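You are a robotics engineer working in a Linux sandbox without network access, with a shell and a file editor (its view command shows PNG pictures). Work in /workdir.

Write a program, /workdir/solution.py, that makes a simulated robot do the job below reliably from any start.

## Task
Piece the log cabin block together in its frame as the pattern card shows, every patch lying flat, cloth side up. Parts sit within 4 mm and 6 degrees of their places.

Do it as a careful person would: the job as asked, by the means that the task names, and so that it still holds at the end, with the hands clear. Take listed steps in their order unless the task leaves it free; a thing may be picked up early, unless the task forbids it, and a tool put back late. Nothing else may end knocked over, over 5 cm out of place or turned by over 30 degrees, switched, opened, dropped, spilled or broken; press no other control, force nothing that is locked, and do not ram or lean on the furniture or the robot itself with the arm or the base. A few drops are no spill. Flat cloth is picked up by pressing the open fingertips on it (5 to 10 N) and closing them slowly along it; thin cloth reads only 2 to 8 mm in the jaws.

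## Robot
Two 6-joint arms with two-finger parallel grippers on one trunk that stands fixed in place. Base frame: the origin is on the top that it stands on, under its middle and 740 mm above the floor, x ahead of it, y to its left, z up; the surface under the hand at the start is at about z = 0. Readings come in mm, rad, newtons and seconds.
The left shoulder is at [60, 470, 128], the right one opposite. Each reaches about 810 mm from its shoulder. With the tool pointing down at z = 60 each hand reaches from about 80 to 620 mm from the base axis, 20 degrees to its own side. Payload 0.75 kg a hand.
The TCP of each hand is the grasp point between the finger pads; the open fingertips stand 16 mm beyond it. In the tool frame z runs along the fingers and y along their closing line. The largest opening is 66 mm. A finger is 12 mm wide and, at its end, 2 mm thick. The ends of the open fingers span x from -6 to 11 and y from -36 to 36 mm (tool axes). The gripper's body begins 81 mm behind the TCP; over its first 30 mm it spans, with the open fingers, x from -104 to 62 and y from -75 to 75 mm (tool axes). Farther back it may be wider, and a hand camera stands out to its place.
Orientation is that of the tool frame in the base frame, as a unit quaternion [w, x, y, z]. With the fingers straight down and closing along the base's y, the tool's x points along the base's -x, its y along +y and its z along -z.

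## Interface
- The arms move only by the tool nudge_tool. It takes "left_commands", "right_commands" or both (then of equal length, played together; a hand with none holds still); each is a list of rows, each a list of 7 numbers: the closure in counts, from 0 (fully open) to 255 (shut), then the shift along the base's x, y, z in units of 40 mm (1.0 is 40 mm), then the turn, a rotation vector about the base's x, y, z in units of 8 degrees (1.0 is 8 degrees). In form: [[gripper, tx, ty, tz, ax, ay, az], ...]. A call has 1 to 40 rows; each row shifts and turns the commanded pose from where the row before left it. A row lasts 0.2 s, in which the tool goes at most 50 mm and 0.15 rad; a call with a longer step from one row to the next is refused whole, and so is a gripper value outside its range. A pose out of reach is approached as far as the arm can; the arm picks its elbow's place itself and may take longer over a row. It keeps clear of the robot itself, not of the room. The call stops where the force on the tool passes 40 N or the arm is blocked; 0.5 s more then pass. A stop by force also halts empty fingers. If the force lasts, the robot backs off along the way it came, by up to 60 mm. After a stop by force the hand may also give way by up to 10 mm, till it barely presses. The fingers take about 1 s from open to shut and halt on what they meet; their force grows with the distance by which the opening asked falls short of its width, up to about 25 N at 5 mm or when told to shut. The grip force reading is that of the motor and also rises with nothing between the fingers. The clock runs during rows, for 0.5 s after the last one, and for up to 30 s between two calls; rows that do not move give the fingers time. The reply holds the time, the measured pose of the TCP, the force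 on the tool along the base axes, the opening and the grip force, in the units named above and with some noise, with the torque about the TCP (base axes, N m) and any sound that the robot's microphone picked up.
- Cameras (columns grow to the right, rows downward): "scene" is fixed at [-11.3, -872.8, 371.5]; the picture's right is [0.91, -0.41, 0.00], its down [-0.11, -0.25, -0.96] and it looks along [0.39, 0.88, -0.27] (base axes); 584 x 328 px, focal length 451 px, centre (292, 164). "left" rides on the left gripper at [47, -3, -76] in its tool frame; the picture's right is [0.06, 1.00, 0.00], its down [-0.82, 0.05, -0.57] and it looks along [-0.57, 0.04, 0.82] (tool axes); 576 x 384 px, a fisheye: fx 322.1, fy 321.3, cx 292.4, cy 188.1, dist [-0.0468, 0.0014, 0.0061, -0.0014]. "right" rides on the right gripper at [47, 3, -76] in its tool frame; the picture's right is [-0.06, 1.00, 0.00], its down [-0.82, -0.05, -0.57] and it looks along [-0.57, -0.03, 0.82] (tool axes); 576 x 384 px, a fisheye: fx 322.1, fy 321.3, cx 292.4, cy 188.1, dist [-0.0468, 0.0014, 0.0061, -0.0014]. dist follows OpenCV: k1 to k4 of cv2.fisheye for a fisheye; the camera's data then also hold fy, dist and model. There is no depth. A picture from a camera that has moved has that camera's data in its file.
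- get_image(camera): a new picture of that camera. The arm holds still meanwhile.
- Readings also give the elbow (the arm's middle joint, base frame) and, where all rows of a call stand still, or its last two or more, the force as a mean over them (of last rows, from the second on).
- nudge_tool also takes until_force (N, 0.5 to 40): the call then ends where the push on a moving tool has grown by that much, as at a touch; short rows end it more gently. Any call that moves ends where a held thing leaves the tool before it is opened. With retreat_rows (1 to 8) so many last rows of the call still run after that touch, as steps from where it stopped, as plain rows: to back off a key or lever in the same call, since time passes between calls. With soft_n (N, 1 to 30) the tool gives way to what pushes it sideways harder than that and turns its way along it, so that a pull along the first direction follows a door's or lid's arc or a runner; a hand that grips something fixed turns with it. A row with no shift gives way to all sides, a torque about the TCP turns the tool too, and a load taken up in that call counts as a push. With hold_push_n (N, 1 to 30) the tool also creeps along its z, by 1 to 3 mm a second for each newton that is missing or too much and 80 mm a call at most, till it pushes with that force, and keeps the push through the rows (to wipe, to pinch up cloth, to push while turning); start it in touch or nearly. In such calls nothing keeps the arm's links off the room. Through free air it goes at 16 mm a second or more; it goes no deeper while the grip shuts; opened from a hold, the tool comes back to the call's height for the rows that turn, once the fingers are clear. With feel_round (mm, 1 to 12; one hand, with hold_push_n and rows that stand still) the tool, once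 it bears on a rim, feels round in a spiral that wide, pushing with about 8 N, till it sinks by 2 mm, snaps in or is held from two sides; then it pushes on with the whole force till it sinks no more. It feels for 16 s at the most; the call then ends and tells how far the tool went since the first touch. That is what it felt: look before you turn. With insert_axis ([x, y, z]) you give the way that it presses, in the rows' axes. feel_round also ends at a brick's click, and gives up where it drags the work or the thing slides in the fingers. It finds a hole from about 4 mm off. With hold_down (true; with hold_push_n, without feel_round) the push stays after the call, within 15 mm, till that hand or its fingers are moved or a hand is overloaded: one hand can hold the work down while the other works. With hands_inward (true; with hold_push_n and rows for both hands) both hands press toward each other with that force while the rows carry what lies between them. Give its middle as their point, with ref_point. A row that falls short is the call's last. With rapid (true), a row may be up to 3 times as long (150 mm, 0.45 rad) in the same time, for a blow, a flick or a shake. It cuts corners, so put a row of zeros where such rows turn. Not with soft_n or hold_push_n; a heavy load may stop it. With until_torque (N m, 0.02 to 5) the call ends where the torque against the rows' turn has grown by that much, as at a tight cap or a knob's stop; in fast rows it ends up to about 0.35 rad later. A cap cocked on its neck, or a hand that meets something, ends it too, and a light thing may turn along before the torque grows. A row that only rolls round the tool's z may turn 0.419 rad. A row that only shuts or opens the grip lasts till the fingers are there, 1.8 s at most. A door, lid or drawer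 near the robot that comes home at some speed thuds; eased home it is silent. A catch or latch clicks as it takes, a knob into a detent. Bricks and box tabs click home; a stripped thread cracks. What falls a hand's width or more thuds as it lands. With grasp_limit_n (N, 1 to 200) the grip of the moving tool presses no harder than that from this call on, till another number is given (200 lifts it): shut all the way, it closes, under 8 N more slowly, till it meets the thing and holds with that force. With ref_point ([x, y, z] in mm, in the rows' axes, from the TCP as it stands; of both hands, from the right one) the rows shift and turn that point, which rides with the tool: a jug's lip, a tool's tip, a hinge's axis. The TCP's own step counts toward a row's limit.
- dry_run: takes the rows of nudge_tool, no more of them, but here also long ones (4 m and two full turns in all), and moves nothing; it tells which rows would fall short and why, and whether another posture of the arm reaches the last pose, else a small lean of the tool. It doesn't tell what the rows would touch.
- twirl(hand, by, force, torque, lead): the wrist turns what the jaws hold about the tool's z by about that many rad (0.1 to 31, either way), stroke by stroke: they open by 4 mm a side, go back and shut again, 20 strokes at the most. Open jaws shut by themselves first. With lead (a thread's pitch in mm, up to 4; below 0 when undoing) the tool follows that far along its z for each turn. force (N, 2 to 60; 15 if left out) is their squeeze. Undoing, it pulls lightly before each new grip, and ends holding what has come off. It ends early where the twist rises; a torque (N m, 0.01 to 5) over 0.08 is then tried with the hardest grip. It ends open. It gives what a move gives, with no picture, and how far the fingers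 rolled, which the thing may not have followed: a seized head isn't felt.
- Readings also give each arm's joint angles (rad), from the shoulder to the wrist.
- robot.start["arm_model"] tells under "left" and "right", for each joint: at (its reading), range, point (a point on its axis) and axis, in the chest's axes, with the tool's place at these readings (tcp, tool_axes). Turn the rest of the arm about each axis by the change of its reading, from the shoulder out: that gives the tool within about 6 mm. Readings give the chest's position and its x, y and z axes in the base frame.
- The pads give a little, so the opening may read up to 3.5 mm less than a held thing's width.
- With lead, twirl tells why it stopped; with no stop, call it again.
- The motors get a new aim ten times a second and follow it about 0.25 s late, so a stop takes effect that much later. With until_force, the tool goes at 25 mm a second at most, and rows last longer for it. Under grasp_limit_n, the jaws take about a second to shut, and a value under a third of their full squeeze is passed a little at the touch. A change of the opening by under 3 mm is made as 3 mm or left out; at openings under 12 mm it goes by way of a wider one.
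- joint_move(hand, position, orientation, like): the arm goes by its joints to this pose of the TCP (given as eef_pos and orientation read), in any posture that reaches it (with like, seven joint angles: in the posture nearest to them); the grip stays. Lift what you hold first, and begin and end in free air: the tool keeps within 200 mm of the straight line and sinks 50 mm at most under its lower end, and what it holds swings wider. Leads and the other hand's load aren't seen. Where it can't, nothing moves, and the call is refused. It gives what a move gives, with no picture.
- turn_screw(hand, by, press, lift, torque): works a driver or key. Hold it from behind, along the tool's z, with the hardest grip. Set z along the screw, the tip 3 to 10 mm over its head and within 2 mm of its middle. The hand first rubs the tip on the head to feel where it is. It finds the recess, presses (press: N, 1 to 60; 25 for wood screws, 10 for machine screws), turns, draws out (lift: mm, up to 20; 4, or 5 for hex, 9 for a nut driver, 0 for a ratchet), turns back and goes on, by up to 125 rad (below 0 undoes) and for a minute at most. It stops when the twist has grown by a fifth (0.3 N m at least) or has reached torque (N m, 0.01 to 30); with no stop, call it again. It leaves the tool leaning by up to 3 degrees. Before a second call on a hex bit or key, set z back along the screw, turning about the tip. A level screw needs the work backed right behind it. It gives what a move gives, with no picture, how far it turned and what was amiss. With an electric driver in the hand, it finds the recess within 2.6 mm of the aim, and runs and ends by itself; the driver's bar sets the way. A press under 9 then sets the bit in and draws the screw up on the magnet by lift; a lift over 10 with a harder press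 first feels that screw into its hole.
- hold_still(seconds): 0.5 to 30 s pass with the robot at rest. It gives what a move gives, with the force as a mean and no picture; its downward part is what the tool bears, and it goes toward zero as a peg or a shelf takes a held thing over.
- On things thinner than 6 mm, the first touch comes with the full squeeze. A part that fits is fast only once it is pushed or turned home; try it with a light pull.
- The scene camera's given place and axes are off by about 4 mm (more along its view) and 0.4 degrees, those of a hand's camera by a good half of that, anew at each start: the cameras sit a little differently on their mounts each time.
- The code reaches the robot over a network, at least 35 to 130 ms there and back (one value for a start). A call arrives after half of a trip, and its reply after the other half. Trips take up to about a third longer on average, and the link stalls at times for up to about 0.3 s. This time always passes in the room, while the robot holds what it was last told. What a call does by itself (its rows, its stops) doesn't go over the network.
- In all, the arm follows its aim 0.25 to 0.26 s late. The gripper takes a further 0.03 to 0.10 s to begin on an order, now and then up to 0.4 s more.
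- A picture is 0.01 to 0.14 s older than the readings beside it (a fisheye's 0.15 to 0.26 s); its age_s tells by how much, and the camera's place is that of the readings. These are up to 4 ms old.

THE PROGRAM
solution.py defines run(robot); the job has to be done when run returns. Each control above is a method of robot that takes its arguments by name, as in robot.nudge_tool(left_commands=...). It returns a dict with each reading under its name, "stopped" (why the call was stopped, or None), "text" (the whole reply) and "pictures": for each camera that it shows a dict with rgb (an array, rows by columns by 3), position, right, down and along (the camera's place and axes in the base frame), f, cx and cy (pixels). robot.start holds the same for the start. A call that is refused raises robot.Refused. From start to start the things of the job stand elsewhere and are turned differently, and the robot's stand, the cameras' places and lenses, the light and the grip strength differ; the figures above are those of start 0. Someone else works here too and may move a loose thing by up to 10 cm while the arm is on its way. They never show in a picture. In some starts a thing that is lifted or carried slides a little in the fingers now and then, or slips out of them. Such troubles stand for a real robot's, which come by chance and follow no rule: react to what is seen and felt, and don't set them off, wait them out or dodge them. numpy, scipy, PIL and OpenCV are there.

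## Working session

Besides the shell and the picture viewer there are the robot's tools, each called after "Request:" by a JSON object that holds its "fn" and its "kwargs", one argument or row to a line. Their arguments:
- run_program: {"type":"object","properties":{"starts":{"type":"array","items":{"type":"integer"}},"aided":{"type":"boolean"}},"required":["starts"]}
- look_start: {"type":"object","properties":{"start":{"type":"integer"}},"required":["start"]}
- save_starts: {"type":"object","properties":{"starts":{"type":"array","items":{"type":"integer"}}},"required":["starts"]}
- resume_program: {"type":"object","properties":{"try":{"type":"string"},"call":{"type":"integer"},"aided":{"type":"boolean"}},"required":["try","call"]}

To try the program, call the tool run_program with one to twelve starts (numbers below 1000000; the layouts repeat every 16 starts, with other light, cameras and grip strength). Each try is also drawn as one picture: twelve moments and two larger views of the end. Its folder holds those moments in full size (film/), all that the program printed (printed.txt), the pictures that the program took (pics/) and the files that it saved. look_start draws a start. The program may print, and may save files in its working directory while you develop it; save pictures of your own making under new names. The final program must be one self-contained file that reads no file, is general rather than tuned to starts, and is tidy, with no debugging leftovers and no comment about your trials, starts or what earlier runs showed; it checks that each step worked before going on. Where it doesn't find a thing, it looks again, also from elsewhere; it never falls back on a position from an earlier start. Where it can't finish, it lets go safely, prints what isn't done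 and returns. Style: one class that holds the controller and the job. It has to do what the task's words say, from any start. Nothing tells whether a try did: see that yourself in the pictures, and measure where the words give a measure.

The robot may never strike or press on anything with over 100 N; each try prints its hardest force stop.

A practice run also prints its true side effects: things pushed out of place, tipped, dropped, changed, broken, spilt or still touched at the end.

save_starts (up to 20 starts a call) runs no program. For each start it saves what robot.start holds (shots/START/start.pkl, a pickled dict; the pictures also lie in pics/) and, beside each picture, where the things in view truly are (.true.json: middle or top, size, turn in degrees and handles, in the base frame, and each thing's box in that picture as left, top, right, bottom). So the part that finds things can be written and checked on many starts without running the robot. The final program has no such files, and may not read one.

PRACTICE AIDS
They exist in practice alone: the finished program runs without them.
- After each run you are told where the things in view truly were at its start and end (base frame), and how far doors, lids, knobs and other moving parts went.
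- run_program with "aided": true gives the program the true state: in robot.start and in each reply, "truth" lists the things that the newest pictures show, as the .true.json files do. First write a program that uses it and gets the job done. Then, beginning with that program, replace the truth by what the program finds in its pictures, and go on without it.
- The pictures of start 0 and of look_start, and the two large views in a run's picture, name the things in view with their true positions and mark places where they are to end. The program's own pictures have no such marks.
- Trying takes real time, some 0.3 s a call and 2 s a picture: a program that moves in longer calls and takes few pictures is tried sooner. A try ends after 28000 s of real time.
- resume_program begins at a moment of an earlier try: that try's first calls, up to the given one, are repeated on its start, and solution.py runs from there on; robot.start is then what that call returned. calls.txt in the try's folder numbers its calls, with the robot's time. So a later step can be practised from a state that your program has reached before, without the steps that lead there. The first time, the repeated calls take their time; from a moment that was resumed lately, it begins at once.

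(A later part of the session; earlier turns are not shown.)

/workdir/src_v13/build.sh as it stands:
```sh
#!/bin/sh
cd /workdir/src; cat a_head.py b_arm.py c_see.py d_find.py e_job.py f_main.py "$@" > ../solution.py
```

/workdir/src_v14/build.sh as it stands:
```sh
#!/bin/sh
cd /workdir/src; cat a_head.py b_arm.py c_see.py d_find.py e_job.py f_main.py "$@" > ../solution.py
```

Request:
{"fn": "run_program", "kwargs": {
  "starts": [60,61,62,63,64,65,66,67,68,69,70,71],
  "aided": false
}}

```text
start 60: the program ran to its end; ended at 766 s after 460 calls; force stops 0; side effects: none; picture: runs/031_start60/film.png
truly, at the start (base frame, mm): red patch square middle [431.0, 232.0, 9.0], turned -166.0 degrees; cream patch square middle [413.0, -336.0, 9.0], turned 140.0 degrees; yellow patch strip middle [242.0, 431.0, 9.0], turned 153.0 degrees; green patch strip middle [291.0, -296.0, 9.0], turned -147.0 degrees; teal patch strip middle [487.0, -238.0, 9.0], turned 26.0 degrees; pink patch strip middle [198.0, 270.0, 9.0], turned -114.0 degrees; white patch strip middle [210.0, -342.0, 9.0], turned -72.0 degrees; blue patch strip middle [348.0, 324.0, 9.0], turned -84.0 degrees; purple patch strip middle [391.0, 430.0, 9.0], turned -13.0 degrees; orange patch strip middle [341.0, -165.0, 9.0], turned -166.0 degrees; beige patch strip middle [614.0, 402.0, 9.0], turned -60.0 degrees; brown patch strip middle [282.0, -236.0, 9.0], turned -3.0 degrees; black patch strip middle [328.0, 162.0, 9.0], turned -6.0 degrees; block frame middle [360.0, 5.0, 9.0], turned -90.0 degrees; pattern card middle [634.0, 59.0, 133.0], turned -97.0 degrees
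truly, at the end (base frame, mm): red patch square middle [361.0, 5.0, 17.0], turned 90.0 degrees; cream patch square middle [361.0, -26.0, 17.0], turned -180.0 degrees; yellow patch strip middle [390.0, -10.0, 17.0], turned -90.0 degrees; green patch strip middle [374.0, 34.0, 17.0], turned -1.0 degrees; teal patch strip middle [331.0, 6.0, 17.0], turned 90.0 degrees; pink patch strip middle [362.0, -54.0, 17.0], turned -180.0 degrees; white patch strip middle [419.0, -10.0, 17.0], turned 90.0 degrees; blue patch strip middle [374.0, 62.0, 17.0], turned 0.0 degrees; purple patch strip middle [303.0, 4.0, 17.0], turned -90.0 degrees; orange patch strip middle [361.0, -81.0, 17.0], turned -180.0 degrees; beige patch strip middle [446.0, -8.0, 17.0], turned -90.0 degrees; brown patch strip middle [374.0, 90.0, 17.0], turned -180.0 degrees; black patch strip middle [275.0, 4.0, 17.0], turned -90.0 degrees
the pink patch slipped out of the fingers
The block is pieced together.

start 61: the program ran to its end; ended at 917 s after 477 calls; force stops 0; side effects: none; picture: runs/031_start61/film.png
truly, at the start (base frame, mm): red patch square middle [494.0, 415.0, 9.0], turned 77.0 degrees; cream patch square middle [478.0, -344.0, 9.0], turned -155.0 degrees; yellow patch strip middle [635.0, 363.0, 9.0], turned -143.0 degrees; green patch strip middle [589.0, -212.0, 9.0], turned -90.0 degrees; teal patch strip middle [484.0, -221.0, 9.0], turned 16.0 degrees; pink patch strip middle [339.0, 426.0, 9.0], turned -17.0 degrees; white patch strip middle [426.0, -144.0, 9.0], turned 177.0 degrees; blue patch strip middle [225.0, 471.0, 9.0], turned -106.0 degrees; purple patch strip middle [436.0, 292.0, 9.0], turned 44.0 degrees; orange patch strip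 middle [284.0, -323.0, 9.0], turned -29.0 degrees; beige patch strip middle [262.0, 309.0, 9.0], turned -145.0 degrees; brown patch strip middle [155.0, -150.0, 9.0], turned 177.0 degrees; black patch strip middle [240.0, 172.0, 9.0], turned 172.0 degrees; block frame middle [360.0, 5.0, 9.0], turned -90.0 degrees; pattern card middle [612.0, 80.0, 133.0], turned -89.0 degrees
truly, at the end (base frame, mm): red patch square middle [360.0, 5.0, 17.0], turned -90.0 degrees; cream patch square middle [360.0, -24.0, 17.0], turned -86.0 degrees; yellow patch strip middle [570.0, 325.0, 9.0], turned -143.0 degrees; green patch strip middle [373.0, 35.0, 17.0], turned -179.0 degrees; teal patch strip middle [331.0, 6.0, 17.0], turned 90.0 degrees; pink patch strip middle [361.0, -52.0, 17.0], turned -179.0 degrees; white patch strip middle [418.0, -9.0, 17.0], turned 90.0 degrees; blue patch strip middle [373.0, 63.0, 17.0], turned 1.0 degrees; purple patch strip middle [302.0, 5.0, 17.0], turned -90.0 degrees; orange patch strip middle [362.0, -80.0, 17.0], turned 0.0 degrees; beige patch strip middle [446.0, -10.0, 17.0], turned -90.0 degrees; brown patch strip middle [372.0, 90.0, 17.0], turned 0.0 degrees; black patch strip middle [275.0, 5.0, 17.0], turned 90.0 degrees
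the yellow patch is not where it should be
no hand reaches the yellow patch
no hand reaches the yellow patch
no hand reaches the yellow patch
no hand reaches the yellow patch
no hand reaches the yellow patch
no hand reaches the yellow patch
no hand reaches the yellow patch
no hand reaches the yellow patch
no hand reaches the yellow patch
no hand reaches the yellow patch
no hand reaches the yellow patch
no hand reaches the yellow patch
no hand reaches the yellow patch
no hand reaches the yellow patch
no hand reaches the yellow patch
no hand reaches the yellow patch
no hand reaches the yellow patch
no hand reaches the yellow patch
no hand reaches the yellow patch
no hand reaches the yellow patch
no hand reaches the yellow patch
no hand reaches the yellow patch
Not in place: yellow

start 62: the program ran to its end; ended at 963 s after 519 calls; force stops 0; side effects: none; picture: runs/031_start62/film.png
truly, at the start (base frame, mm): red patch square middle [319.0, 252.0, 9.0], turned 90.0 degrees; cream patch square middle [414.0, -275.0, 9.0], turned -62.0 degrees; yellow patch strip middle [405.0, 419.0, 9.0], turned -98.0 degrees; green patch strip middle [418.0, -195.0, 9.0], turned 60.0 degrees; teal patch strip middle [247.0, -408.0, 9.0], turned -165.0 degrees; pink patch strip middle [465.0, 179.0, 9.0], turned -156.0 degrees; white patch strip middle [189.0, 22.0, 9.0], turned -70.0 degrees; blue patch strip middle [277.0, 451.0, 9.0], turned -155.0 degrees; purple patch strip middle [481.0, 317.0, 9.0], turned -173.0 degrees; orange patch strip middle [518.0, -411.0, 9.0], turned 177.0 degrees; beige patch strip middle [196.0, 293.0, 9.0], turned -45.0 degrees; brown patch strip middle [146.0, -148.0, 9.0], turned -30.0 degrees; black patch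 strip middle [229.0, 173.0, 9.0], turned -2.0 degrees; block frame middle [360.0, 5.0, 9.0], turned -90.0 degrees; pattern card middle [663.0, 18.0, 133.0], turned -89.0 degrees
truly, at the end (base frame, mm): red patch square middle [362.0, 4.0, 17.0], turned -90.0 degrees; cream patch square middle [361.0, -26.0, 17.0], turned 0.0 degrees; yellow patch strip middle [390.0, -10.0, 17.0], turned -90.0 degrees; green patch strip middle [376.0, 35.0, 17.0], turned 180.0 degrees; teal patch strip middle [331.0, 4.0, 17.0], turned -90.0 degrees; pink patch strip middle [361.0, -54.0, 17.0], turned -180.0 degrees; white patch strip middle [418.0, -9.0, 17.0], turned 90.0 degrees; blue patch strip middle [375.0, 63.0, 17.0], turned -180.0 degrees; purple patch strip middle [303.0, 5.0, 17.0], turned 90.0 degrees; orange patch strip middle [360.0, -81.0, 17.0], turned -180.0 degrees; beige patch strip middle [446.0, -10.0, 17.0], turned 90.0 degrees; brown patch strip middle [374.0, 90.0, 17.0], turned 0.0 degrees; black patch strip middle [275.0, 5.0, 17.0], turned -90.0 degrees
the red patch slipped out of the fingers
The block is pieced together.

start 63: the program ran to its end; ended at 881 s after 472 calls; force stops 0; side effects: none; picture: runs/031_start63/film.png
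truly, at the start (base frame, mm): red patch square middle [447.0, 376.0, 9.0], turned -75.0 degrees; cream patch square middle [534.0, -354.0, 9.0], turned -141.0 degrees; yellow patch strip middle [534.0, 251.0, 9.0], turned -63.0 degrees; green patch strip middle [475.0, -355.0, 9.0], turned 65.0 degrees; teal patch strip middle [209.0, -366.0, 9.0], turned -86.0 degrees; pink patch strip middle [544.0, 373.0, 9.0], turned 165.0 degrees; white patch strip middle [243.0, -162.0, 9.0], turned -17.0 degrees; blue patch strip middle [158.0, 30.0, 9.0], turned -78.0 degrees; purple patch strip middle [190.0, 420.0, 9.0], turned 76.0 degrees; orange patch strip middle [380.0, -339.0, 9.0], turned 82.0 degrees; beige patch strip middle [325.0, 284.0, 9.0], turned 26.0 degrees; brown patch strip middle [314.0, -227.0, 9.0], turned -2.0 degrees; black patch strip middle [261.0, 187.0, 9.0], turned -175.0 degrees; block frame middle [360.0, 5.0, 9.0], turned -90.0 degrees; pattern card middle [686.0, 10.0, 133.0], turned -92.0 degrees
truly, at the end (base frame, mm): red patch square middle [360.0, 5.0, 17.0], turned -90.0 degrees; cream patch square middle [361.0, -26.0, 17.0], turned -89.0 degrees; yellow patch strip middle [390.0, -10.0, 17.0], turned -90.0 degrees; green patch strip middle [375.0, 33.0, 17.0], turned -180.0 degrees; teal patch strip middle [331.0, 4.0, 17.0], turned 90.0 degrees; pink patch strip middle [362.0, -53.0, 17.0], turned 0.0 degrees; white patch strip middle [419.0, -10.0, 17.0], turned -90.0 degrees; blue patch strip middle [375.0, 62.0, 17.0], turned 0.0 degrees; purple patch strip middle [303.0, 5.0, 17.0], turned -90.0 degrees; orange patch strip middle [360.0, -81.0, 17.0], turned 0.0 degrees; beige patch strip middle [446.0, -10.0, 17.0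], turned 90.0 degrees; brown patch strip middle [373.0, 90.0, 17.0], turned 180.0 degrees; black patch strip middle [276.0, 6.0, 17.0], turned 90.0 degrees
The block is pieced together.

start 64: the program ran to its end; ended at 896 s after 513 calls; force stops 0; side effects: none; picture: runs/031_start64/film.png
truly, at the start (base frame, mm): red patch square middle [516.0, -73.0, 9.0], turned -160.0 degrees; cream patch square middle [390.0, -148.0, 9.0], turned 84.0 degrees; yellow patch strip middle [220.0, 389.0, 9.0], turned 78.0 degrees; green patch strip middle [499.0, -381.0, 9.0], turned -113.0 degrees; teal patch strip middle [531.0, -273.0, 9.0], turned -98.0 degrees; pink patch strip middle [525.0, 365.0, 9.0], turned -39.0 degrees; white patch strip middle [439.0, -254.0, 9.0], turned 38.0 degrees; blue patch strip middle [372.0, 520.0, 9.0], turned -153.0 degrees; purple patch strip middle [531.0, 208.0, 9.0], turned 91.0 degrees; orange patch strip middle [256.0, -180.0, 9.0], turned -30.0 degrees; beige patch strip middle [363.0, 319.0, 9.0], turned -30.0 degrees; brown patch strip middle [269.0, -359.0, 9.0], turned 177.0 degrees; black patch strip middle [261.0, 176.0, 9.0], turned 2.0 degrees; block frame middle [360.0, 5.0, 9.0], turned -90.0 degrees; pattern card middle [676.0, 16.0, 133.0], turned -90.0 degrees
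truly, at the end (base frame, mm): red patch square middle [363.0, 7.0, 17.0], turned -91.0 degrees; cream patch square middle [361.0, -25.0, 17.0], turned 90.0 degrees; yellow patch strip middle [391.0, -8.0, 17.0], turned -91.0 degrees; green patch strip middle [375.0, 35.0, 17.0], turned -1.0 degrees; teal patch strip middle [332.0, 7.0, 17.0], turned -90.0 degrees; pink patch strip middle [361.0, -53.0, 17.0], turned 0.0 degrees; white patch strip middle [419.0, -9.0, 17.0], turned -90.0 degrees; blue patch strip middle [374.0, 63.0, 17.0], turned -180.0 degrees; purple patch strip middle [303.0, 4.0, 17.0], turned 90.0 degrees; orange patch strip middle [362.0, -81.0, 17.0], turned 0.0 degrees; beige patch strip middle [446.0, -9.0, 17.0], turned 90.0 degrees; brown patch strip middle [373.0, 90.0, 17.0], turned 0.0 degrees; black patch strip middle [276.0, 3.0, 17.0], turned -90.0 degrees
the black patch slipped out of the fingers
the orange patch slipped out of the fingers
The block is pieced together.

start 65: the program ran to its end; ended at 849 s after 472 calls; force stops 0; side effects: none; picture: runs/031_start65/film.png
truly, at the start (base frame, mm): red patch square middle [397.0, 136.0, 9.0], turned -163.0 degrees; cream patch square middle [248.0, -490.0, 9.0], turned 178.0 degrees; yellow patch strip middle [477.0, 89.0, 9.0], turned -42.0 degrees; green patch strip middle [329.0, -507.0, 9.0], turned -2.0 degrees; teal patch strip middle [449.0, -271.0, 9.0], turned 76.0 degrees; pink patch strip middle [384.0, 367.0, 9.0], turned 5.0 degrees; white patch strip middle [298.0, -247.0, 9.0], turned -3.0 degrees; blue patch strip middle [240.0, 196.0, 9.0], turned 133.0 degrees; purple patch strip middle [213.0, 335.0, 9.0], turned -29.0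 degrees; orange patch strip middle [511.0, -489.0, 9.0], turned -105.0 degrees; beige patch strip middle [430.0, 248.0, 9.0], turned -14.0 degrees; brown patch strip middle [276.0, -348.0, 9.0], turned -14.0 degrees; black patch strip middle [261.0, 63.0, 9.0], turned -3.0 degrees; block frame middle [360.0, -95.0, 9.0], turned -90.0 degrees; pattern card middle [675.0, -101.0, 133.0], turned -94.0 degrees
truly, at the end (base frame, mm): red patch square middle [361.0, -96.0, 17.0], turned 0.0 degrees; cream patch square middle [361.0, -124.0, 17.0], turned -90.0 degrees; yellow patch strip middle [390.0, -108.0, 17.0], turned -90.0 degrees; green patch strip middle [375.0, -65.0, 17.0], turned 0.0 degrees; teal patch strip middle [331.0, -94.0, 17.0], turned 90.0 degrees; pink patch strip middle [359.0, -152.0, 17.0], turned -180.0 degrees; white patch strip middle [419.0, -107.0, 17.0], turned 90.0 degrees; blue patch strip middle [375.0, -36.0, 17.0], turned 0.0 degrees; purple patch strip middle [303.0, -94.0, 17.0], turned 90.0 degrees; orange patch strip middle [360.0, -180.0, 17.0], turned -180.0 degrees; beige patch strip middle [446.0, -107.0, 17.0], turned -90.0 degrees; brown patch strip middle [373.0, -9.0, 17.0], turned -180.0 degrees; black patch strip middle [275.0, -95.0, 17.0], turned -90.0 degrees; peg board middle [335.0, 830.0, 12.0], turned -90.0 degrees
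the yellow patch slipped out of the fingers
The block is pieced together.

start 66: the program ran to its end; ended at 725 s after 420 calls; force stops 0; side effects: none; picture: runs/031_start66/film.png
truly, at the start (base frame, mm): red patch square middle [386.0, 418.0, 9.0], turned 39.0 degrees; cream patch square middle [299.0, -179.0, 9.0], turned 119.0 degrees; yellow patch strip middle [591.0, 325.0, 9.0], turned 85.0 degrees; green patch strip middle [517.0, -371.0, 9.0], turned 89.0 degrees; teal patch strip middle [460.0, -395.0, 9.0], turned 95.0 degrees; pink patch strip middle [423.0, 282.0, 9.0], turned 155.0 degrees; white patch strip middle [140.0, -99.0, 9.0], turned -81.0 degrees; blue patch strip middle [217.0, 229.0, 9.0], turned 12.0 degrees; purple patch strip middle [263.0, 397.0, 9.0], turned -137.0 degrees; orange patch strip middle [276.0, -322.0, 9.0], turned -103.0 degrees; beige patch strip middle [231.0, 299.0, 9.0], turned -4.0 degrees; brown patch strip middle [429.0, -260.0, 9.0], turned 170.0 degrees; black patch strip middle [394.0, 197.0, 9.0], turned 1.0 degrees; block frame middle [360.0, 5.0, 9.0], turned -90.0 degrees; pattern card middle [687.0, -35.0, 133.0], turned -96.0 degrees
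truly, at the end (base frame, mm): red patch square middle [360.0, 4.0, 17.0], turned 0.0 degrees; cream patch square middle [361.0, -25.0, 17.0], turned -178.0 degrees; yellow patch strip middle [391.0, -10.0, 17.0], turned -90.0 degrees; green patch strip middle [374.0, 34.0, 17.0], turned 180.0 degrees; teal patch strip middle [331.0, 4.0, 17.0], turned 90.0 degrees; pink patch strip middle [361.0, -53.0, 17.0], turned 0.0 degrees; white patch strip middle [418.0, -9.0, 17.0], turned 90.0 degrees; blue patch strip middle [374.0, 62.0, 17.0], turned 0.0 degrees; purple patch strip middle [303.0, 5.0, 17.0], turned 90.0 degrees; orange patch strip middle [361.0, -81.0, 17.0], turned -180.0 degrees; beige patch strip middle [446.0, -8.0, 17.0], turned 90.0 degrees; brown patch strip middle [373.0, 90.0, 17.0], turned 0.0 degrees; black patch strip middle [275.0, 5.0, 17.0], turned -90.0 degrees
the right camera does not make out the fingertips
The block is pieced together.

start 67: the program ran to its end; ended at 830 s after 453 calls; force stops 0; side effects: none; picture: runs/031_start67/film.png
truly, at the start (base frame, mm): red patch square middle [494.0, 200.0, 9.0], turned 127.0 degrees; cream patch square middle [520.0, -125.0, 9.0], turned -100.0 degrees; yellow patch strip middle [474.0, 410.0, 9.0], turned -58.0 degrees; green patch strip middle [616.0, -313.0, 9.0], turned -59.0 degrees; teal patch strip middle [516.0, -241.0, 9.0], turned 92.0 degrees; pink patch strip middle [158.0, 53.0, 9.0], turned 84.0 degrees; white patch strip middle [114.0, -55.0, 9.0], turned -164.0 degrees; blue patch strip middle [150.0, 286.0, 9.0], turned 99.0 degrees; purple patch strip middle [313.0, 432.0, 9.0], turned -93.0 degrees; orange patch strip middle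 [334.0, -378.0, 9.0], turned 177.0 degrees; beige patch strip middle [438.0, 281.0, 9.0], turned 12.0 degrees; brown patch strip middle [396.0, -254.0, 9.0], turned -66.0 degrees; black patch strip middle [338.0, 191.0, 9.0], turned 2.0 degrees; block frame middle [360.0, 5.0, 9.0], turned -90.0 degrees; pattern card middle [655.0, -23.0, 133.0], turned -92.0 degrees
truly, at the end (base frame, mm): red patch square middle [361.0, 4.0, 17.0], turned 0.0 degrees; cream patch square middle [360.0, -25.0, 17.0], turned 90.0 degrees; yellow patch strip middle [390.0, -10.0, 17.0], turned 90.0 degrees; green patch strip middle [375.0, 35.0, 17.0], turned 180.0 degrees; teal patch strip middle [331.0, 4.0, 17.0], turned 90.0 degrees; pink patch strip middle [359.0, -54.0, 17.0], turned 0.0 degrees; white patch strip middle [418.0, -8.0, 17.0], turned 90.0 degrees; blue patch strip middle [374.0, 62.0, 17.0], turned -180.0 degrees; purple patch strip middle [302.0, 4.0, 17.0], turned -90.0 degrees; orange patch strip middle [360.0, -81.0, 17.0], turned -180.0 degrees; beige patch strip middle [446.0, -9.0, 17.0], turned 90.0 degrees; brown patch strip middle [373.0, 90.0, 17.0], turned 0.0 degrees; black patch strip middle [275.0, 3.0, 17.0], turned -90.0 degrees
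the black patch is not where it was
The block is pieced together.

start 68: the program ran to its end; ended at 785 s after 450 calls; force stops 0; side effects: none; picture: runs/031_start68/film.png
truly, at the start (base frame, mm): red patch square middle [269.0, 434.0, 9.0], turned 37.0 degrees; cream patch square middle [467.0, -151.0, 9.0], turned -58.0 degrees; yellow patch strip middle [549.0, 300.0, 9.0], turned -172.0 degrees; green patch strip middle [520.0, -265.0, 9.0], turned -102.0 degrees; teal patch strip middle [369.0, -218.0, 9.0], turned 9.0 degrees; pink patch strip middle [412.0, 345.0, 9.0], turned 80.0 degrees; white patch strip middle [248.0, -190.0, 9.0], turned -19.0 degrees; blue patch strip middle [316.0, 311.0, 9.0], turned 113.0 degrees; purple patch strip middle [437.0, 494.0, 9.0], turned 63.0 degrees; orange patch strip middle [209.0, -348.0, 9.0], turned 122.0 degrees; beige patch strip middle [206.0, 302.0, 9.0], turned 64.0 degrees; brown patch strip middle [182.0, -34.0, 9.0], turned 72.0 degrees; black patch strip middle [417.0, 201.0, 9.0], turned 9.0 degrees; block frame middle [360.0, 5.0, 9.0], turned -90.0 degrees; pattern card middle [657.0, 14.0, 133.0], turned -90.0 degrees
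truly, at the end (base frame, mm): red patch square middle [360.0, 5.0, 17.0], turned -90.0 degrees; cream patch square middle [360.0, -25.0, 17.0], turned 1.0 degrees; yellow patch strip middle [389.0, -10.0, 17.0], turned 90.0 degrees; green patch strip middle [373.0, 34.0, 17.0], turned -180.0 degrees; teal patch strip middle [330.0, 5.0, 17.0], turned 90.0 degrees; pink patch strip middle [361.0, -53.0, 17.0], turned 1.0 degrees; white patch strip middle [419.0, -9.0, 17.0], turned -90.0 degrees; blue patch strip middle [374.0, 63.0, 17.0], turned -180.0 degrees; purple patch strip middle [303.0, 4.0, 17.0], turned -90.0 degrees; orange patch strip middle [361.0, -81.0, 17.0], turned -180.0 degrees; beige patch strip middle [446.0, -9.0, 17.0], turned -90.0 degrees; brown patch strip middle [374.0, 90.0, 17.0], turned -180.0 degrees; black patch strip middle [275.0, 5.0, 17.0], turned -90.0 degrees
the orange patch is not where it was
The block is pieced together.

start 69: the program ran to its end; ended at 969 s after 534 calls; force stops 4, the hardest at 52 N; side effects: none; picture: runs/031_start69/film.png
truly, at the start (base frame, mm): red patch square middle [246.0, 269.0, 9.0], turned 34.0 degrees; cream patch square middle [128.0, -193.0, 9.0], turned -164.0 degrees; yellow patch strip middle [336.0, 396.0, 9.0], turned -52.0 degrees; green patch strip middle [466.0, -210.0, 9.0], turned -137.0 degrees; teal patch strip middle [476.0, -35.0, 9.0], turned 83.0 degrees; pink patch strip middle [463.0, 169.0, 9.0], turned 81.0 degrees; white patch strip middle [312.0, -157.0, 9.0], turned -13.0 degrees; blue patch strip middle [349.0, 256.0, 9.0], turned -155.0 degrees; purple patch strip middle [471.0, 450.0, 9.0], turned 14.0 degrees; orange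 patch strip middle [210.0, -325.0, 9.0], turned -139.0 degrees; beige patch strip middle [117.0, 284.0, 9.0], turned 171.0 degrees; brown patch strip middle [339.0, -367.0, 9.0], turned 95.0 degrees; black patch strip middle [228.0, 171.0, 9.0], turned 1.0 degrees; block frame middle [310.0, 5.0, 9.0], turned -90.0 degrees; pattern card middle [641.0, 29.0, 133.0], turned -95.0 degrees
truly, at the end (base frame, mm): red patch square middle [310.0, 4.0, 17.0], turned 0.0 degrees; cream patch square middle [311.0, -25.0, 17.0], turned -180.0 degrees; yellow patch strip middle [339.0, -9.0, 17.0], turned 90.0 degrees; green patch strip middle [324.0, 34.0, 17.0], turned 0.0 degrees; teal patch strip middle [281.0, 5.0, 17.0], turned -90.0 degrees; pink patch strip middle [310.0, -54.0, 17.0], turned 0.0 degrees; white patch strip middle [369.0, -10.0, 17.0], turned 90.0 degrees; blue patch strip middle [324.0, 62.0, 17.0], turned -180.0 degrees; purple patch strip middle [252.0, 3.0, 17.0], turned -90.0 degrees; orange patch strip middle [310.0, -81.0, 17.0], turned -180.0 degrees; beige patch strip middle [396.0, -8.0, 17.0], turned -90.0 degrees; brown patch strip middle [323.0, 90.0, 17.0], turned -180.0 degrees; black patch strip middle [225.0, 3.0, 17.0], turned -90.0 degrees
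the left arm stopped in row 4 (left hand): the force on the tool passed its limit at 52 N (the readings are from after the stop); the commanded pose is now the measured one
the left arm stopped in row 2 (left hand): the force on the tool passed its limit at 50 N (the readings are from after the stop); the commanded pose is now the measured one
the left arm stopped in row 2 (left hand): the force on the tool passed its limit at 48 N (the readings are from after the stop); the commanded pose is now the measured one
the left arm stopped in row 2 (left hand): the force on the tool passed its limit at 43 N (the readings are from after the stop); the commanded pose is now the measured one
the orange patch is not where it was
The block is pieced together.

start 70: the program ran to its end; ended at 847 s after 476 calls; force stops 0; side effects: none; picture: runs/031_start70/film.png
truly, at the start (base frame, mm): red patch square middle [203.0, 210.0, 9.0], turned 79.0 degrees; cream patch square middle [223.0, -501.0, 9.0], turned 148.0 degrees; yellow patch strip middle [551.0, 283.0, 9.0], turned -79.0 degrees; green patch strip middle [558.0, -345.0, 9.0], turned -168.0 degrees; teal patch strip middle [384.0, -400.0, 9.0], turned 124.0 degrees; pink patch strip middle [318.0, 358.0, 9.0], turned 62.0 degrees; white patch strip middle [237.0, -381.0, 9.0], turned 172.0 degrees; blue patch strip middle [151.0, 296.0, 9.0], turned 130.0 degrees; purple patch strip middle [455.0, 371.0, 9.0], turned 17.0 degrees; orange patch strip middle [309.0, -260.0, 9.0], turned -3.0 degrees; beige patch strip middle [354.0, 196.0, 9.0], turned -177.0 degrees; brown patch strip middle [407.0, -311.0, 9.0], turned 2.0 degrees; black patch strip middle [231.0, 93.0, 9.0],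 turned -23.0 degrees; block frame middle [360.0, -95.0, 9.0], turned -90.0 degrees; pattern card middle [637.0, -49.0, 133.0], turned -102.0 degrees
truly, at the end (base frame, mm): red patch square middle [361.0, -95.0, 17.0], turned -90.0 degrees; cream patch square middle [361.0, -124.0, 17.0], turned -90.0 degrees; yellow patch strip middle [389.0, -109.0, 17.0], turned -90.0 degrees; green patch strip middle [374.0, -65.0, 17.0], turned 180.0 degrees; teal patch strip middle [331.0, -94.0, 17.0], turned -89.0 degrees; pink patch strip middle [360.0, -152.0, 17.0], turned 180.0 degrees; white patch strip middle [419.0, -108.0, 17.0], turned -90.0 degrees; blue patch strip middle [374.0, -36.0, 17.0], turned 0.0 degrees; purple patch strip middle [303.0, -94.0, 17.0], turned 90.0 degrees; orange patch strip middle [360.0, -180.0, 17.0], turned 0.0 degrees; beige patch strip middle [446.0, -106.0, 17.0], turned 90.0 degrees; brown patch strip middle [373.0, -9.0, 17.0], turned -180.0 degrees; black patch strip middle [275.0, -96.0, 17.0], turned -90.0 degrees; peg board middle [335.0, 830.0, 12.0], turned -90.0 degrees
The block is pieced together.

start 71: the program ran to its end; ended at 1094 s after 593 calls; force stops 3, the hardest at 50 N; side effects: none; picture: runs/031_start71/film.png
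truly, at the start (base frame, mm): red patch square middle [494.0, 160.0, 9.0], turned 143.0 degrees; cream patch square middle [464.0, -189.0, 9.0], turned 92.0 degrees; yellow patch strip middle [310.0, 458.0, 9.0], turned 78.0 degrees; green patch strip middle [514.0, -395.0, 9.0], turned -1.0 degrees; teal patch strip middle [401.0, -273.0, 9.0], turned 163.0 degrees; pink patch strip middle [287.0, 365.0, 9.0], turned -20.0 degrees; white patch strip middle [253.0, -185.0, 9.0], turned -20.0 degrees; blue patch strip middle [602.0, 263.0, 9.0], turned 6.0 degrees; purple patch strip middle [444.0, 368.0, 9.0], turned -106.0 degrees; orange patch strip middle [381.0, -387.0, 9.0], turned -48.0 degrees; beige patch strip middle [297.0, 305.0, 9.0], turned 2.0 degrees; brown patch strip middle [190.0, -308.0, 9.0], turned -162.0 degrees; black patch strip middle [309.0, 216.0, 9.0], turned -25.0 degrees; block frame middle [360.0, 5.0, 9.0], turned -90.0 degrees; pattern card middle [670.0, -47.0, 133.0], turned -98.0 degrees
truly, at the end (base frame, mm): red patch square middle [361.0, 6.0, 17.0], turned 0.0 degrees; cream patch square middle [360.0, -24.0, 17.0], turned 180.0 degrees; yellow patch strip middle [391.0, -9.0, 17.0], turned 90.0 degrees; green patch strip middle [376.0, 33.0, 17.0], turned -180.0 degrees; teal patch strip middle [331.0, 6.0, 17.0], turned -90.0 degrees; pink patch strip middle [361.0, -52.0, 17.0], turned -179.0 degrees; white patch strip middle [419.0, -9.0, 17.0], turned -90.0 degrees; blue patch strip middle [375.0, 63.0, 17.0], turned -180.0 degrees; purple patch strip middle [303.0, 5.0, 17.0], turned -90.0 degrees; orange patch strip middle [361.0, -80.0, 17.0], turned 0.0 degrees; beige patch strip middle [446.0, -8.0, 17.0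], turned 90.0 degrees; brown patch strip middle [374.0, 90.0, 17.0], turned 0.0 degrees; black patch strip middle [276.0, 6.0, 17.0], turned -90.0 degrees
the left arm stopped in row 2 (left hand): the force on the tool passed its limit at 44 N (the readings are from after the stop); the commanded pose is now the measured one
the left arm stopped in row 2 (left hand): the force on the tool passed its limit at 48 N (the readings are from after the stop); the commanded pose is now the measured one
the left arm stopped in row 2 (left hand): the force on the tool passed its limit at 50 N (the readings are from after the stop); the commanded pose is now the measured one
the beige patch is not where it was
the pink patch is not where it was
The block is pieced together.
```

```bash
cd /workdir; ls runs/031_start61 | head; ls runs/031_start61/pics | wc -l; grep -n -i "stop" runs/031_start69/calls.txt | head; grep -n -i "stop" runs/031_start71/calls.txt | head; head -c 1500 runs/031_start69/calls.txt; cat src/x_dev1.py; cat src/x_run2.py; cat dev/key.sh
```

```text
calls.txt
film
film.png
pics
printed.txt
solution.py
266
1 2.6 s nudge_tool
2 5.8 s nudge_tool
3 6.0 s get_image
4 8.0 s nudge_tool
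5 8.2 s get_image
6 14.2 s nudge_tool
7 14.4 s get_image
8 22.1 s nudge_tool
9 22.3 s get_image
10 26.8 s nudge_tool
11 27.0 s get_image
12 34.7 s nudge_tool
13 34.9 s get_image
14 37.8 s nudge_tool
15 38.0 s get_image
16 43.1 s nudge_tool
17 46.6 s nudge_tool
18 46.9 s get_image
19 52.3 s nudge_tool
20 52.6 s get_image
21 59.5 s nudge_tool
22 59.9 s get_image
23 64.8 s nudge_tool
24 65.0 s get_image
25 67.9 s nudge_tool
26 68.1 s get_image
27 71.9 s nudge_tool
28 72.2 s get_image
29 75.8 s nudge_tool
30 76.1 s get_image
31 79.3 s nudge_tool
32 79.5 s get_image
33 83.4 s nudge_tool
34 83.6 s get_image
35 88.2 s nudge_tool
36 88.5 s get_image
37 93.3 s nudge_tool
38 95.8 s nudge_tool
39 96.1 s get_image
40 99.5 s nudge_tool
41 99.7 s get_image
42 103.7 s nudge_tool
43 103.9 s get_image
44 108.7 s nudge_tool
45 109.0 s get_image
46 114.6 s nudge_tool
47 114.9 s get_image
48 120.7 s nudge_tool
49 121.0 s get_image
50 124.8 s nudge_tool
51 125.1 s get_image
52 129.3 s get_image
53 138.2 s nudge_tool
54 140.0 s nudge_tool
55 140.2 s get_image
56 145.5 s nudge_tool
57 145.7 s get_image
58 149.4 s nudge_tool
59 155.8 s nudge_tool
60 156.0 s get_image
61 160.9 s nudge_tool
62 161.1 s get_image
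63 166.8 s nudge_tool
64 167.1 s get_image
65 171.3 s get_image
66 180.3 s nudge_tool
67 181.6 s nudge_tool
68 181.8 s get_image
69 188.9 s nudge_tool
70 192.5 s nudge_tool
71 192.7 s get_image
72 193.9 s nudge_tool
73 1

# ---- development harness
import pickle, copy, traceback, builtins
np.set_printoptions(suppress=True, linewidth=200, precision=2)
ORDER = "red cream yellow green teal pink white blue purple orange beige brown black".split()
LOG = open('say.txt', 'w')


def print(*a):
    builtins.print(*a)
    builtins.print('PRINT', *a, file=LOG, flush=True)


class Spy:
    def __init__(self, robot):
        self.r, self.start, self.truth, self.t, self.n = robot, robot.start, {}, 0, 0
        self.note(robot.start)
        self.Refused = robot.Refused

    def note(self, reply):
        if 'truth' in reply:
            self.truth.update({t['name'].split()[0]: t for t in reply['truth']})
        self.t = reply.get('t', self.t)
        if reply.get('stopped'):
            builtins.print('STOP', reply['stopped'], file=LOG)
        self.reply = reply if 'left_contact_force' in reply else getattr(self, 'reply', None)
        return reply

    def __getattr__(self, name):
        if name == 'reply':
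            raise AttributeError
        def call(**kw):
            self.n += 1
            return self.note(getattr(self.r, name)(**kw))
        return call


def sup(fit):
    return ' '.join(k[:3] + ':' + ''.join('-' if s is None else str(min(9, int(s * 10))) for s in v) for k, v in sorted(fit.support.items()))


class Dev(Quilter):
    def __init__(self, robot):
        super().__init__(Spy(robot))
        self.record, self.idents = [], []

    def say(self, *a):
        builtins.print('[%.0f #%d]' % (self.robot.t, self.robot.n), *a, file=LOG, flush=True)

    def snap(self, arm):
        view = super().snap(arm)
        state = copy.deepcopy({k: v for k, v in self.__dict__.items() if k in ('arms', 'frame', 'patches', 'doubt', 'card', 'active')}, {id(x): None for a in self.arms for x in (a.lens, a.blind)})
        picture = dict(view.lens); picture['rgb'] = cv2.imencode('.png', picture['rgb'])[1]
        self.record.append(dict(n=self.robot.n, arm=arm.name, picture=picture, state=state, truth=dict(self.robot.truth)))
        return view

    def match(self, view, frame_seen=None):
        fit = super().match(view, frame_seen)
        d = twist_to(self.camera(view), camera_pose(view.arm, view.joints, view.arm.errors + fit.change[view.arm.index]))
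        if not self.hush: self.say('match', view.arm.name[0], 'dcam', d[:3].round(1), (d[3:] * 1e3).round(0), 'sh%.0f' % (100 * fit.share), sup(fit))
        return fit

    def keep(self, fit):
        super().keep(fit)
        self.record[-1]['after'] = dict(errors=[a.errors.copy() for a in self.arms], poses={b.name: b.pose for b in [self.frame, *self.patches]})
        return fit

    def compare(self, what, patch):
        t = self.robot.truth.get(patch.name)
        if patch.pose is None:
            return self.say(what, patch.name, 'unknown', t)
        pose = self.pose_of(patch)
        n = pose[1][:, 2]
        text = patch.up + ' est %s yaw %.1f tilt %.1f' % (pose[0].round(1), np.degrees(yaw_of(pose[1])), np.degrees(np.arccos(n[2])))
        if patch.holder:
            text += ' held %s' % patch.pose[0].round(1)
        elif patch.slot is not None and np.hypot(*self.misplacement(patch)[0]) < 30:
            text += ' off %s' % self.misplacement(patch)[0].round(1)
        if t:
            text += ' | true %s %s tilt %s err %s' % (t['centre'], t['yaw'], t['tilt'], (pose[0] - t['centre']).round(1))
        self.say(what, patch.name, text)

    def watch(self, patch, doubt):
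        super().watch(patch, doubt)
        self.compare('WATCH', patch)

    def measure(self, patch):
        try:
            super().measure(patch)
        finally:
            self.compare('MEASURED', patch)

    def find(self, patch):
        super().find(patch)
        self.compare('FOUND', patch)

    def guesses(self, view, patch, *a):
        self.quiet = True
        g = super().guesses(view, patch, *a)
        self.quiet = False
        self.say('  guesses', patch.name, ' '.join('%s %.2f%s' % (x.up, x.cost, x.pose[0].round()) for x in g))
        return g

    quiet = False

    def try_out(self, patch, up, pose, views):
        self.hush, c = True, 0
        g = super().try_out(patch, up, pose, views)
        self.hush = False
        t = self.robot.truth.get(patch.name)
        self.say('  trial', 'T' if t and np.linalg.norm(g.pose[0] - t['centre']) < 12 else ' ', '%-5s %.2f -> %.2f' % (g.up, c, g.cost), g.pose[0].round(), 'tilt %.0f' % np.degrees(np.arccos(g.pose[1][2, 2])))
        return g

    def identify(self, patch, point, veer, limit):
        self.say('IDENTIFY', patch.name, point.round(), veer)
        self.idents.append((self.robot.n, patch.name, point))
        return super().identify(patch, point, veer, limit)

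    hush = False

    def print_belies(self, view, patch):
        b = super().print_belies(view, patch)
        return b

    def plan_roll(self, patch):
        t = time.process_time()
        move = super().plan_roll(patch)
        self.say('==== ROLL', patch.name, patch.up, move and (move.arm.name, round(move.cost, 1), move.goal[0].round(), np.degrees(yaw_of(move.goal[1])).round()), '%.1fs' % (time.process_time() - t))
        return move

    def sight_patches(self, view, patches, height, *a):
        best = super().sight_patches(view, patches, height, *a)
        if not self.quiet: self.say('  sight', height, ' '.join('%s %.2f%s' % (p.name[:3], c, pose[0][:2].round()) for p, (c, pose) in zip(patches, best) if c < 1.55))
        return best

    def sight_card(self, view, feet):
        b = super().sight_card(view, feet)
        self.say('  card %.2f hidden %.2f' % (b.cost, b.hidden), np.round(b.foot, 2), all(np.allclose(s, dict(zip(ORDER, log_cabin(3, 1)))[p.name]) for s, p in zip(b.slots, self.patches)))
        return b

    def plan(self, patch):
        t = time.process_time()
        move = super().plan(patch)
        if move:
            self.say('====', patch.name, move.arm.name, 'cost %.1f' % move.cost, move.finish.__name__, 'lean %.0f' % np.degrees(np.arcsin(move.hold.pose[1][0, 2])), move.hold.pose[0], move.hold.opening, move.goal[0].round(), '%.1fs' % (time.process_time() - t))
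        else:
            self.say('====', patch.name, 'no plan')
        return move

    def drag(self, patch, point, shift):
        self.say('DRAG', patch.name, point[0], shift)
        super().drag(patch, point, shift)

    def settle(self, arm, pose, level=0.6, height=1.2, tries=6, learn=True):
        self.trace = []
        try:
            ok = super().settle(arm, pose, level, height, tries, learn)
            self.say('  settle', ok, ' '.join(self.trace))
        finally:
            self.trace = None
        return ok

    trace = None

    def glide(self, arm, pose, learn=True, **k):
        super().glide(arm, pose, learn, **k)
        d = twist_to(pose, self.tool(arm))
        if self.trace is not None:
            self.trace.append('(%.1f %.1f %.1f|%.0f)' % (*d[:3], 1e3 * d[5]))
        elif not learn:
            self.say('  glide', d[:3].round(1), (1e3 * d[3:]).round(), self.robot.reply.get(arm.name + '_contact_force'))

    def travel(self, arm, goal):
        super().travel(arm, goal)
        d = twist_to(tool_pose(arm, goal, arm.errors), self.tool(arm))
        self.say('  travel', arm.name[0], self.tool(arm)[0].round(0), 'err', d[:3].round(1), (d[3:] * 1e3).round(0))

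    def save(self):
        pickle.dump(self.record, open('log.pkl', 'wb'))
        pickle.dump(self.idents, open('idents.pkl', 'wb'))
        for p in self.patches:
            self.compare('END', p)


def run(robot):
    q = Dev(robot)
    try:
        q.run()
    except Exception:
        print(traceback.format_exc())
    finally:
        q.save()
#!/bin/sh
# key lines of a log: key.sh 017_start2 [from-call [to-call]]
python3 - "$@" <<'P'
import sys,re
a=sys.argv[1:]; lo=int(a[1]) if len(a)>1 else 0; hi=int(a[2]) if len(a)>2 else 1e9
n=0; trials=[]; last=None; rep=0
for l in open(f'/workdir/runs/{a[0]}/say.txt'):
    l=l.rstrip(); m=re.match(r'\[\d+ #(\d+)\]',l)
    if m: n=int(m.group(1))
    if not lo<=n<=hi: continue
    if '  trial' in l: trials.append((float(l.split('-> ')[1].split()[0]),l)); continue
    if re.search(r'  travel|  settle|  glide| match |  guesses|  sight|BELIED|WATCH|FOUND|  card| END ',l): continue
    if trials:
        trials.sort(); print(trials[0][1].split('] ',1)[1]); other=[t for t in trials if t[1].split('trial')[1][:9]!=trials[0][1].split('trial')[1][:9]]
        if other: print(other[0][1].split('] ',1)[1])
        trials=[]
    l=re.sub(r"np.float64|array|'name': '[a-z ]*', |'size': \[[^\]]*\], |, 'foot.*| err \[.*",'',l); l=re.sub(r'\.0\b','',l); l=re.sub(r'(?<=\d)\.(?=[ \]])','',l); l=re.sub(' +',' ',l)[:150]
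    if l==last or l.startswith('STOP') and False: rep+=1; continue
    last=l; print(l)
P
```

View /workdir/runs/031_start61/film.png

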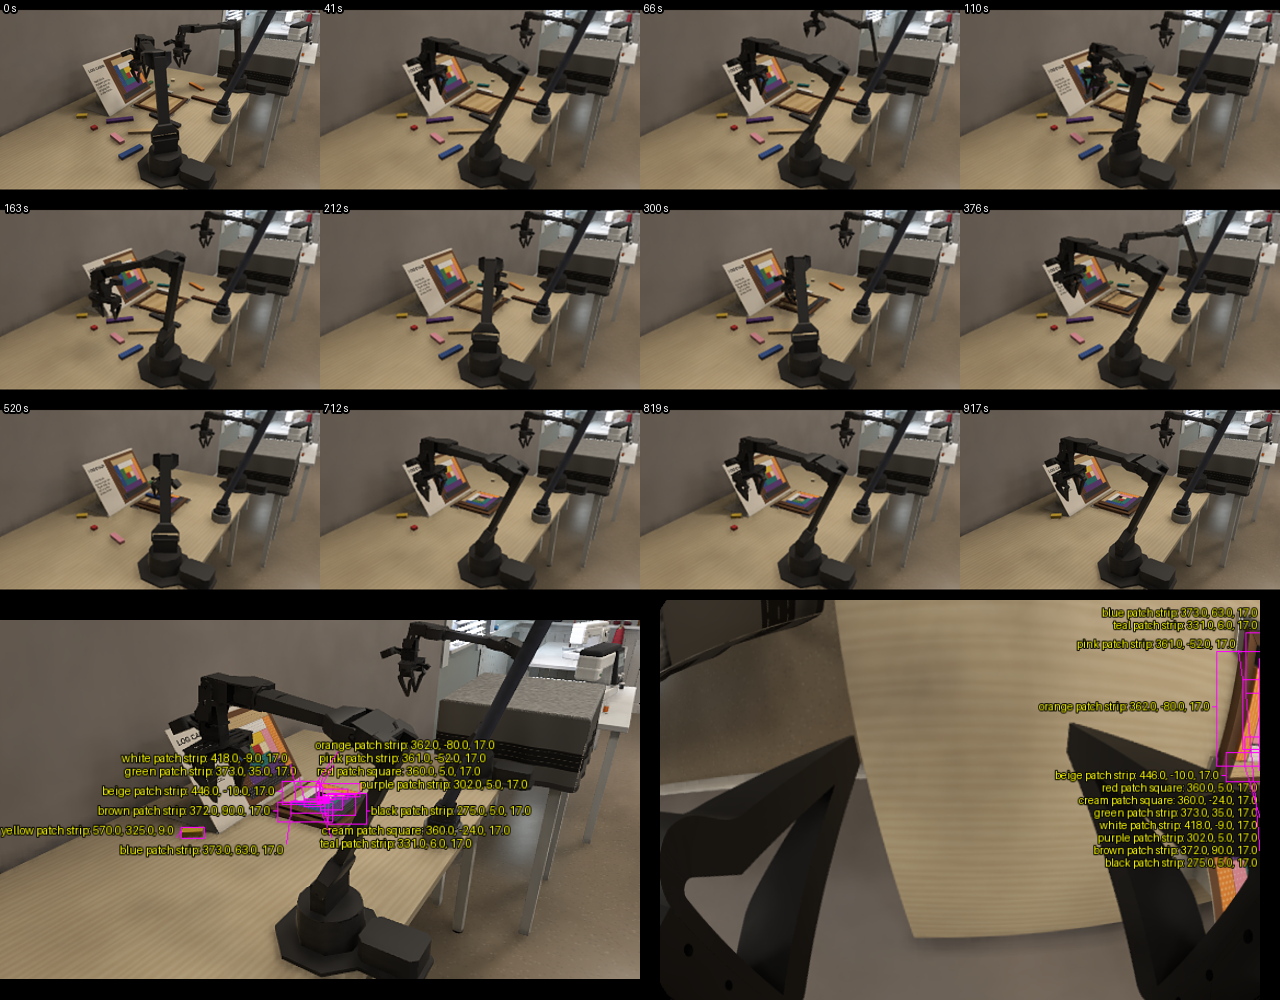

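```bash
cd /workdir; cp solution.py final_v14.py; cd src; ./build.sh x_dev1.py x_run2.py; sed -n 872,970p ../final_v14.py
```

```text
            unsure = np.minimum(np.sqrt(((slopes @ self.doubt) * slopes).sum(1)), 24) * 0.55 ** stage
            offsets, likeness, seen = colour_steps(view.image, view.hidden, outline.pixels, outline.due,
                                                   outline.shaded, int(2.5 * unsure.max()) + 5)
            bias = 0.25 ** 2 + (scale * np.where(outline.edge % 2, 0.25, 0.7)) ** 2
            edge = 8 * outline.owner + outline.edge
            for share in (1, 0.8, 0.65):
                moved, slopes, _ = self.predict(view, outline, change, arm_twists)
                spread = np.sqrt(0.8 + 2 * bias + (share * unsure) ** 2)
                miss, trust = nearest_steps(offsets - moved[:, None], likeness, spread)
                fellows = np.bincount(edge, trust)[edge]
                weighted = slopes.T * trust / (0.15 + bias * fellows / 2 + (share * unsure) ** 2)
                doubt = np.linalg.solve(unit + self.doubt @ weighted @ slopes, self.doubt)
                change = doubt @ (weighted @ (miss + slopes @ change))
            if stage and unsure.max() < 0.8:
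                weights = seen * np.minimum(outline.contrast / 50, 1)
                return SimpleNamespace(change=change, doubt=(doubt + doubt.T) / 2,
                                       share=trust @ weights / (weights.sum() + 0.5),
                                       support=self.support(boxes, outline, trust, weights))

    @staticmethod
    def support(boxes, outline, trust, weights):
        """For each body in sight, the share that was found of each long side and each end."""
        names = np.array([boxes[i].body.name for i in outline.owner])
        support = {}
        for name in set(names[weights > 0]):
            sides = [weights * (names == name) * (outline.edge // 2 == side) for side in range(4)]
            support[name] = [side @ trust / side.sum() if side.sum() > 0.9 else None for side in sides]
        return support

    @staticmethod
    def confirms(fit, body, ends=True, least=0.5):
        """Whether a body's long sides and ends, so far as they are in sight, were found."""
        sides = fit.support.get(body.name, [])[:4 if ends else 2]
        pairs = [[share for share in pair if share is not None] for pair in (sides[:2], sides[2:])]
        return any(pairs) and all(max(pair) > least for pair in pairs if pair)

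    def keep(self, fit):
        """Take a fit over as the filter's new state."""
        for arm in self.arms:
            arm.errors = arm.errors + fit.change[arm.index]
        for body in [self.frame, *self.patches]:
            if body.pose is not None:
                body.pose = shifted(body.pose, fit.change[body.index])
        self.doubt = fit.doubt
        return fit

    def look(self, arm, patch=None, share=0.4):
        """Learn from a new picture and give its fit, if this share of its edges and the patch are found."""
        fit = self.match(self.snap(arm))
        return self.keep(fit) if fit.share > share and (patch is None or self.confirms(fit, patch)) else None

    def print_belies(self, view, patch):
        """Whether the print on a patch's top, or the lack of it, shows another face to be up."""
        along, across = (patch.half[:2] - (2, 5.5)).astype(int)
        top = np.dstack(np.meshgrid(range(-along, along + 1), range(-across, across + 1), patch.half[2] - BEVEL[2]))
        pixels = project(view.lens, self.camera(view), carry(patch.pose, top))
        colours = sample(view.image, pixels)
        spoilt = sample(view.hidden, pixels, borderValue=1) | (colours[..., 1] > 245)
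        clear = cv2.dilate(spoilt, np.ones((3, 11), np.uint8), borderValue=1) == 0
        if clear.sum() < 60:
            return False
        light = cv2.GaussianBlur(colours.mean(-1), (0, 0), 0.9)
        ripple = np.quantile(np.abs(light - cv2.blur(light, (9, 1)))[clear], 0.7)
        return ripple < 1.0 if patch.up == "cloth" else ripple > 1.5

    def face(self, arms, points, distance, heading=None, slant=0.2):
        """Turn one arm's camera on some points, as near as may be at this heading and slant from plumb."""
        points, choices = np.atleast_2d(points), []
        for arm, yaw, lean, share, gaze in itertools.product(
                arms, np.radians(range(0, 360, 15)), np.radians(range(-30, 50, 10)), (1, 0.8), GAZES[:len(points)]):
            axes = tool_axes(yaw, lean)
            pose = (points.mean(0) - axes @ (share * distance * gaze + arm.mount[0]), axes)
            joints = joints_for(arm, pose)
            if joints is not None and carry(pose, hand_hull(FULL_OPENING))[:, 2].min() > CARRY_HEIGHT:
                pixels = project(arm.lens, compose(pose, arm.mount), points)
                cost = (3 * abs(np.arccos(-(axes @ gaze)[2]) - slant) + 2 * (1 - share)
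                        + 0.5 * self.strain(arm, pose, FULL_OPENING, 30) + 0.2 * np.abs(joints - arm.joints).max()
                        + (0 if heading is None else abs(wrap(yaw - heading, 2 * np.pi)))
                        + 1.5 * (arm is not self.active) + 5 * sample(arm.blind, pixels, borderValue=1).mean())
                choices.append((cost, arm, joints))
        cost, arm, joints = min(choices, key=lambda choice: choice[0], default=(np.inf, None, None))
        if cost == np.inf:
            raise Trouble(f"no camera can face {points.mean(0).round()}")
        self.take_turn(arm)
        arm.grip = 0
        self.travel(arm, joints)
        return arm

    # ----------------------------------------------------------------- finding

    def overhead(self, view, height):
        """The picture laid out on a level plane: its places, their colours and which are in sight."""
        camera = self.camera(view)
        grid = GRAIN * (np.indices((SPAN, SPAN))[::-1].transpose(1, 2, 0) - (SPAN - 1) / 2)
        places = np.dstack([camera[0][:2] + grid, np.full((SPAN, SPAN), height)])
        pixels = project(view.lens, camera, places)
        seen = sample(view.hidden, pixels, borderValue=1) == 0
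        seen &= np.linalg.norm(grid, axis=-1) < min(1.4 * (camera[0][2] - height), GRAIN * SPAN / 2)
        return places, sample(cv2.GaussianBlur(view.image, (0, 0), 0.7), pixels), seen
```

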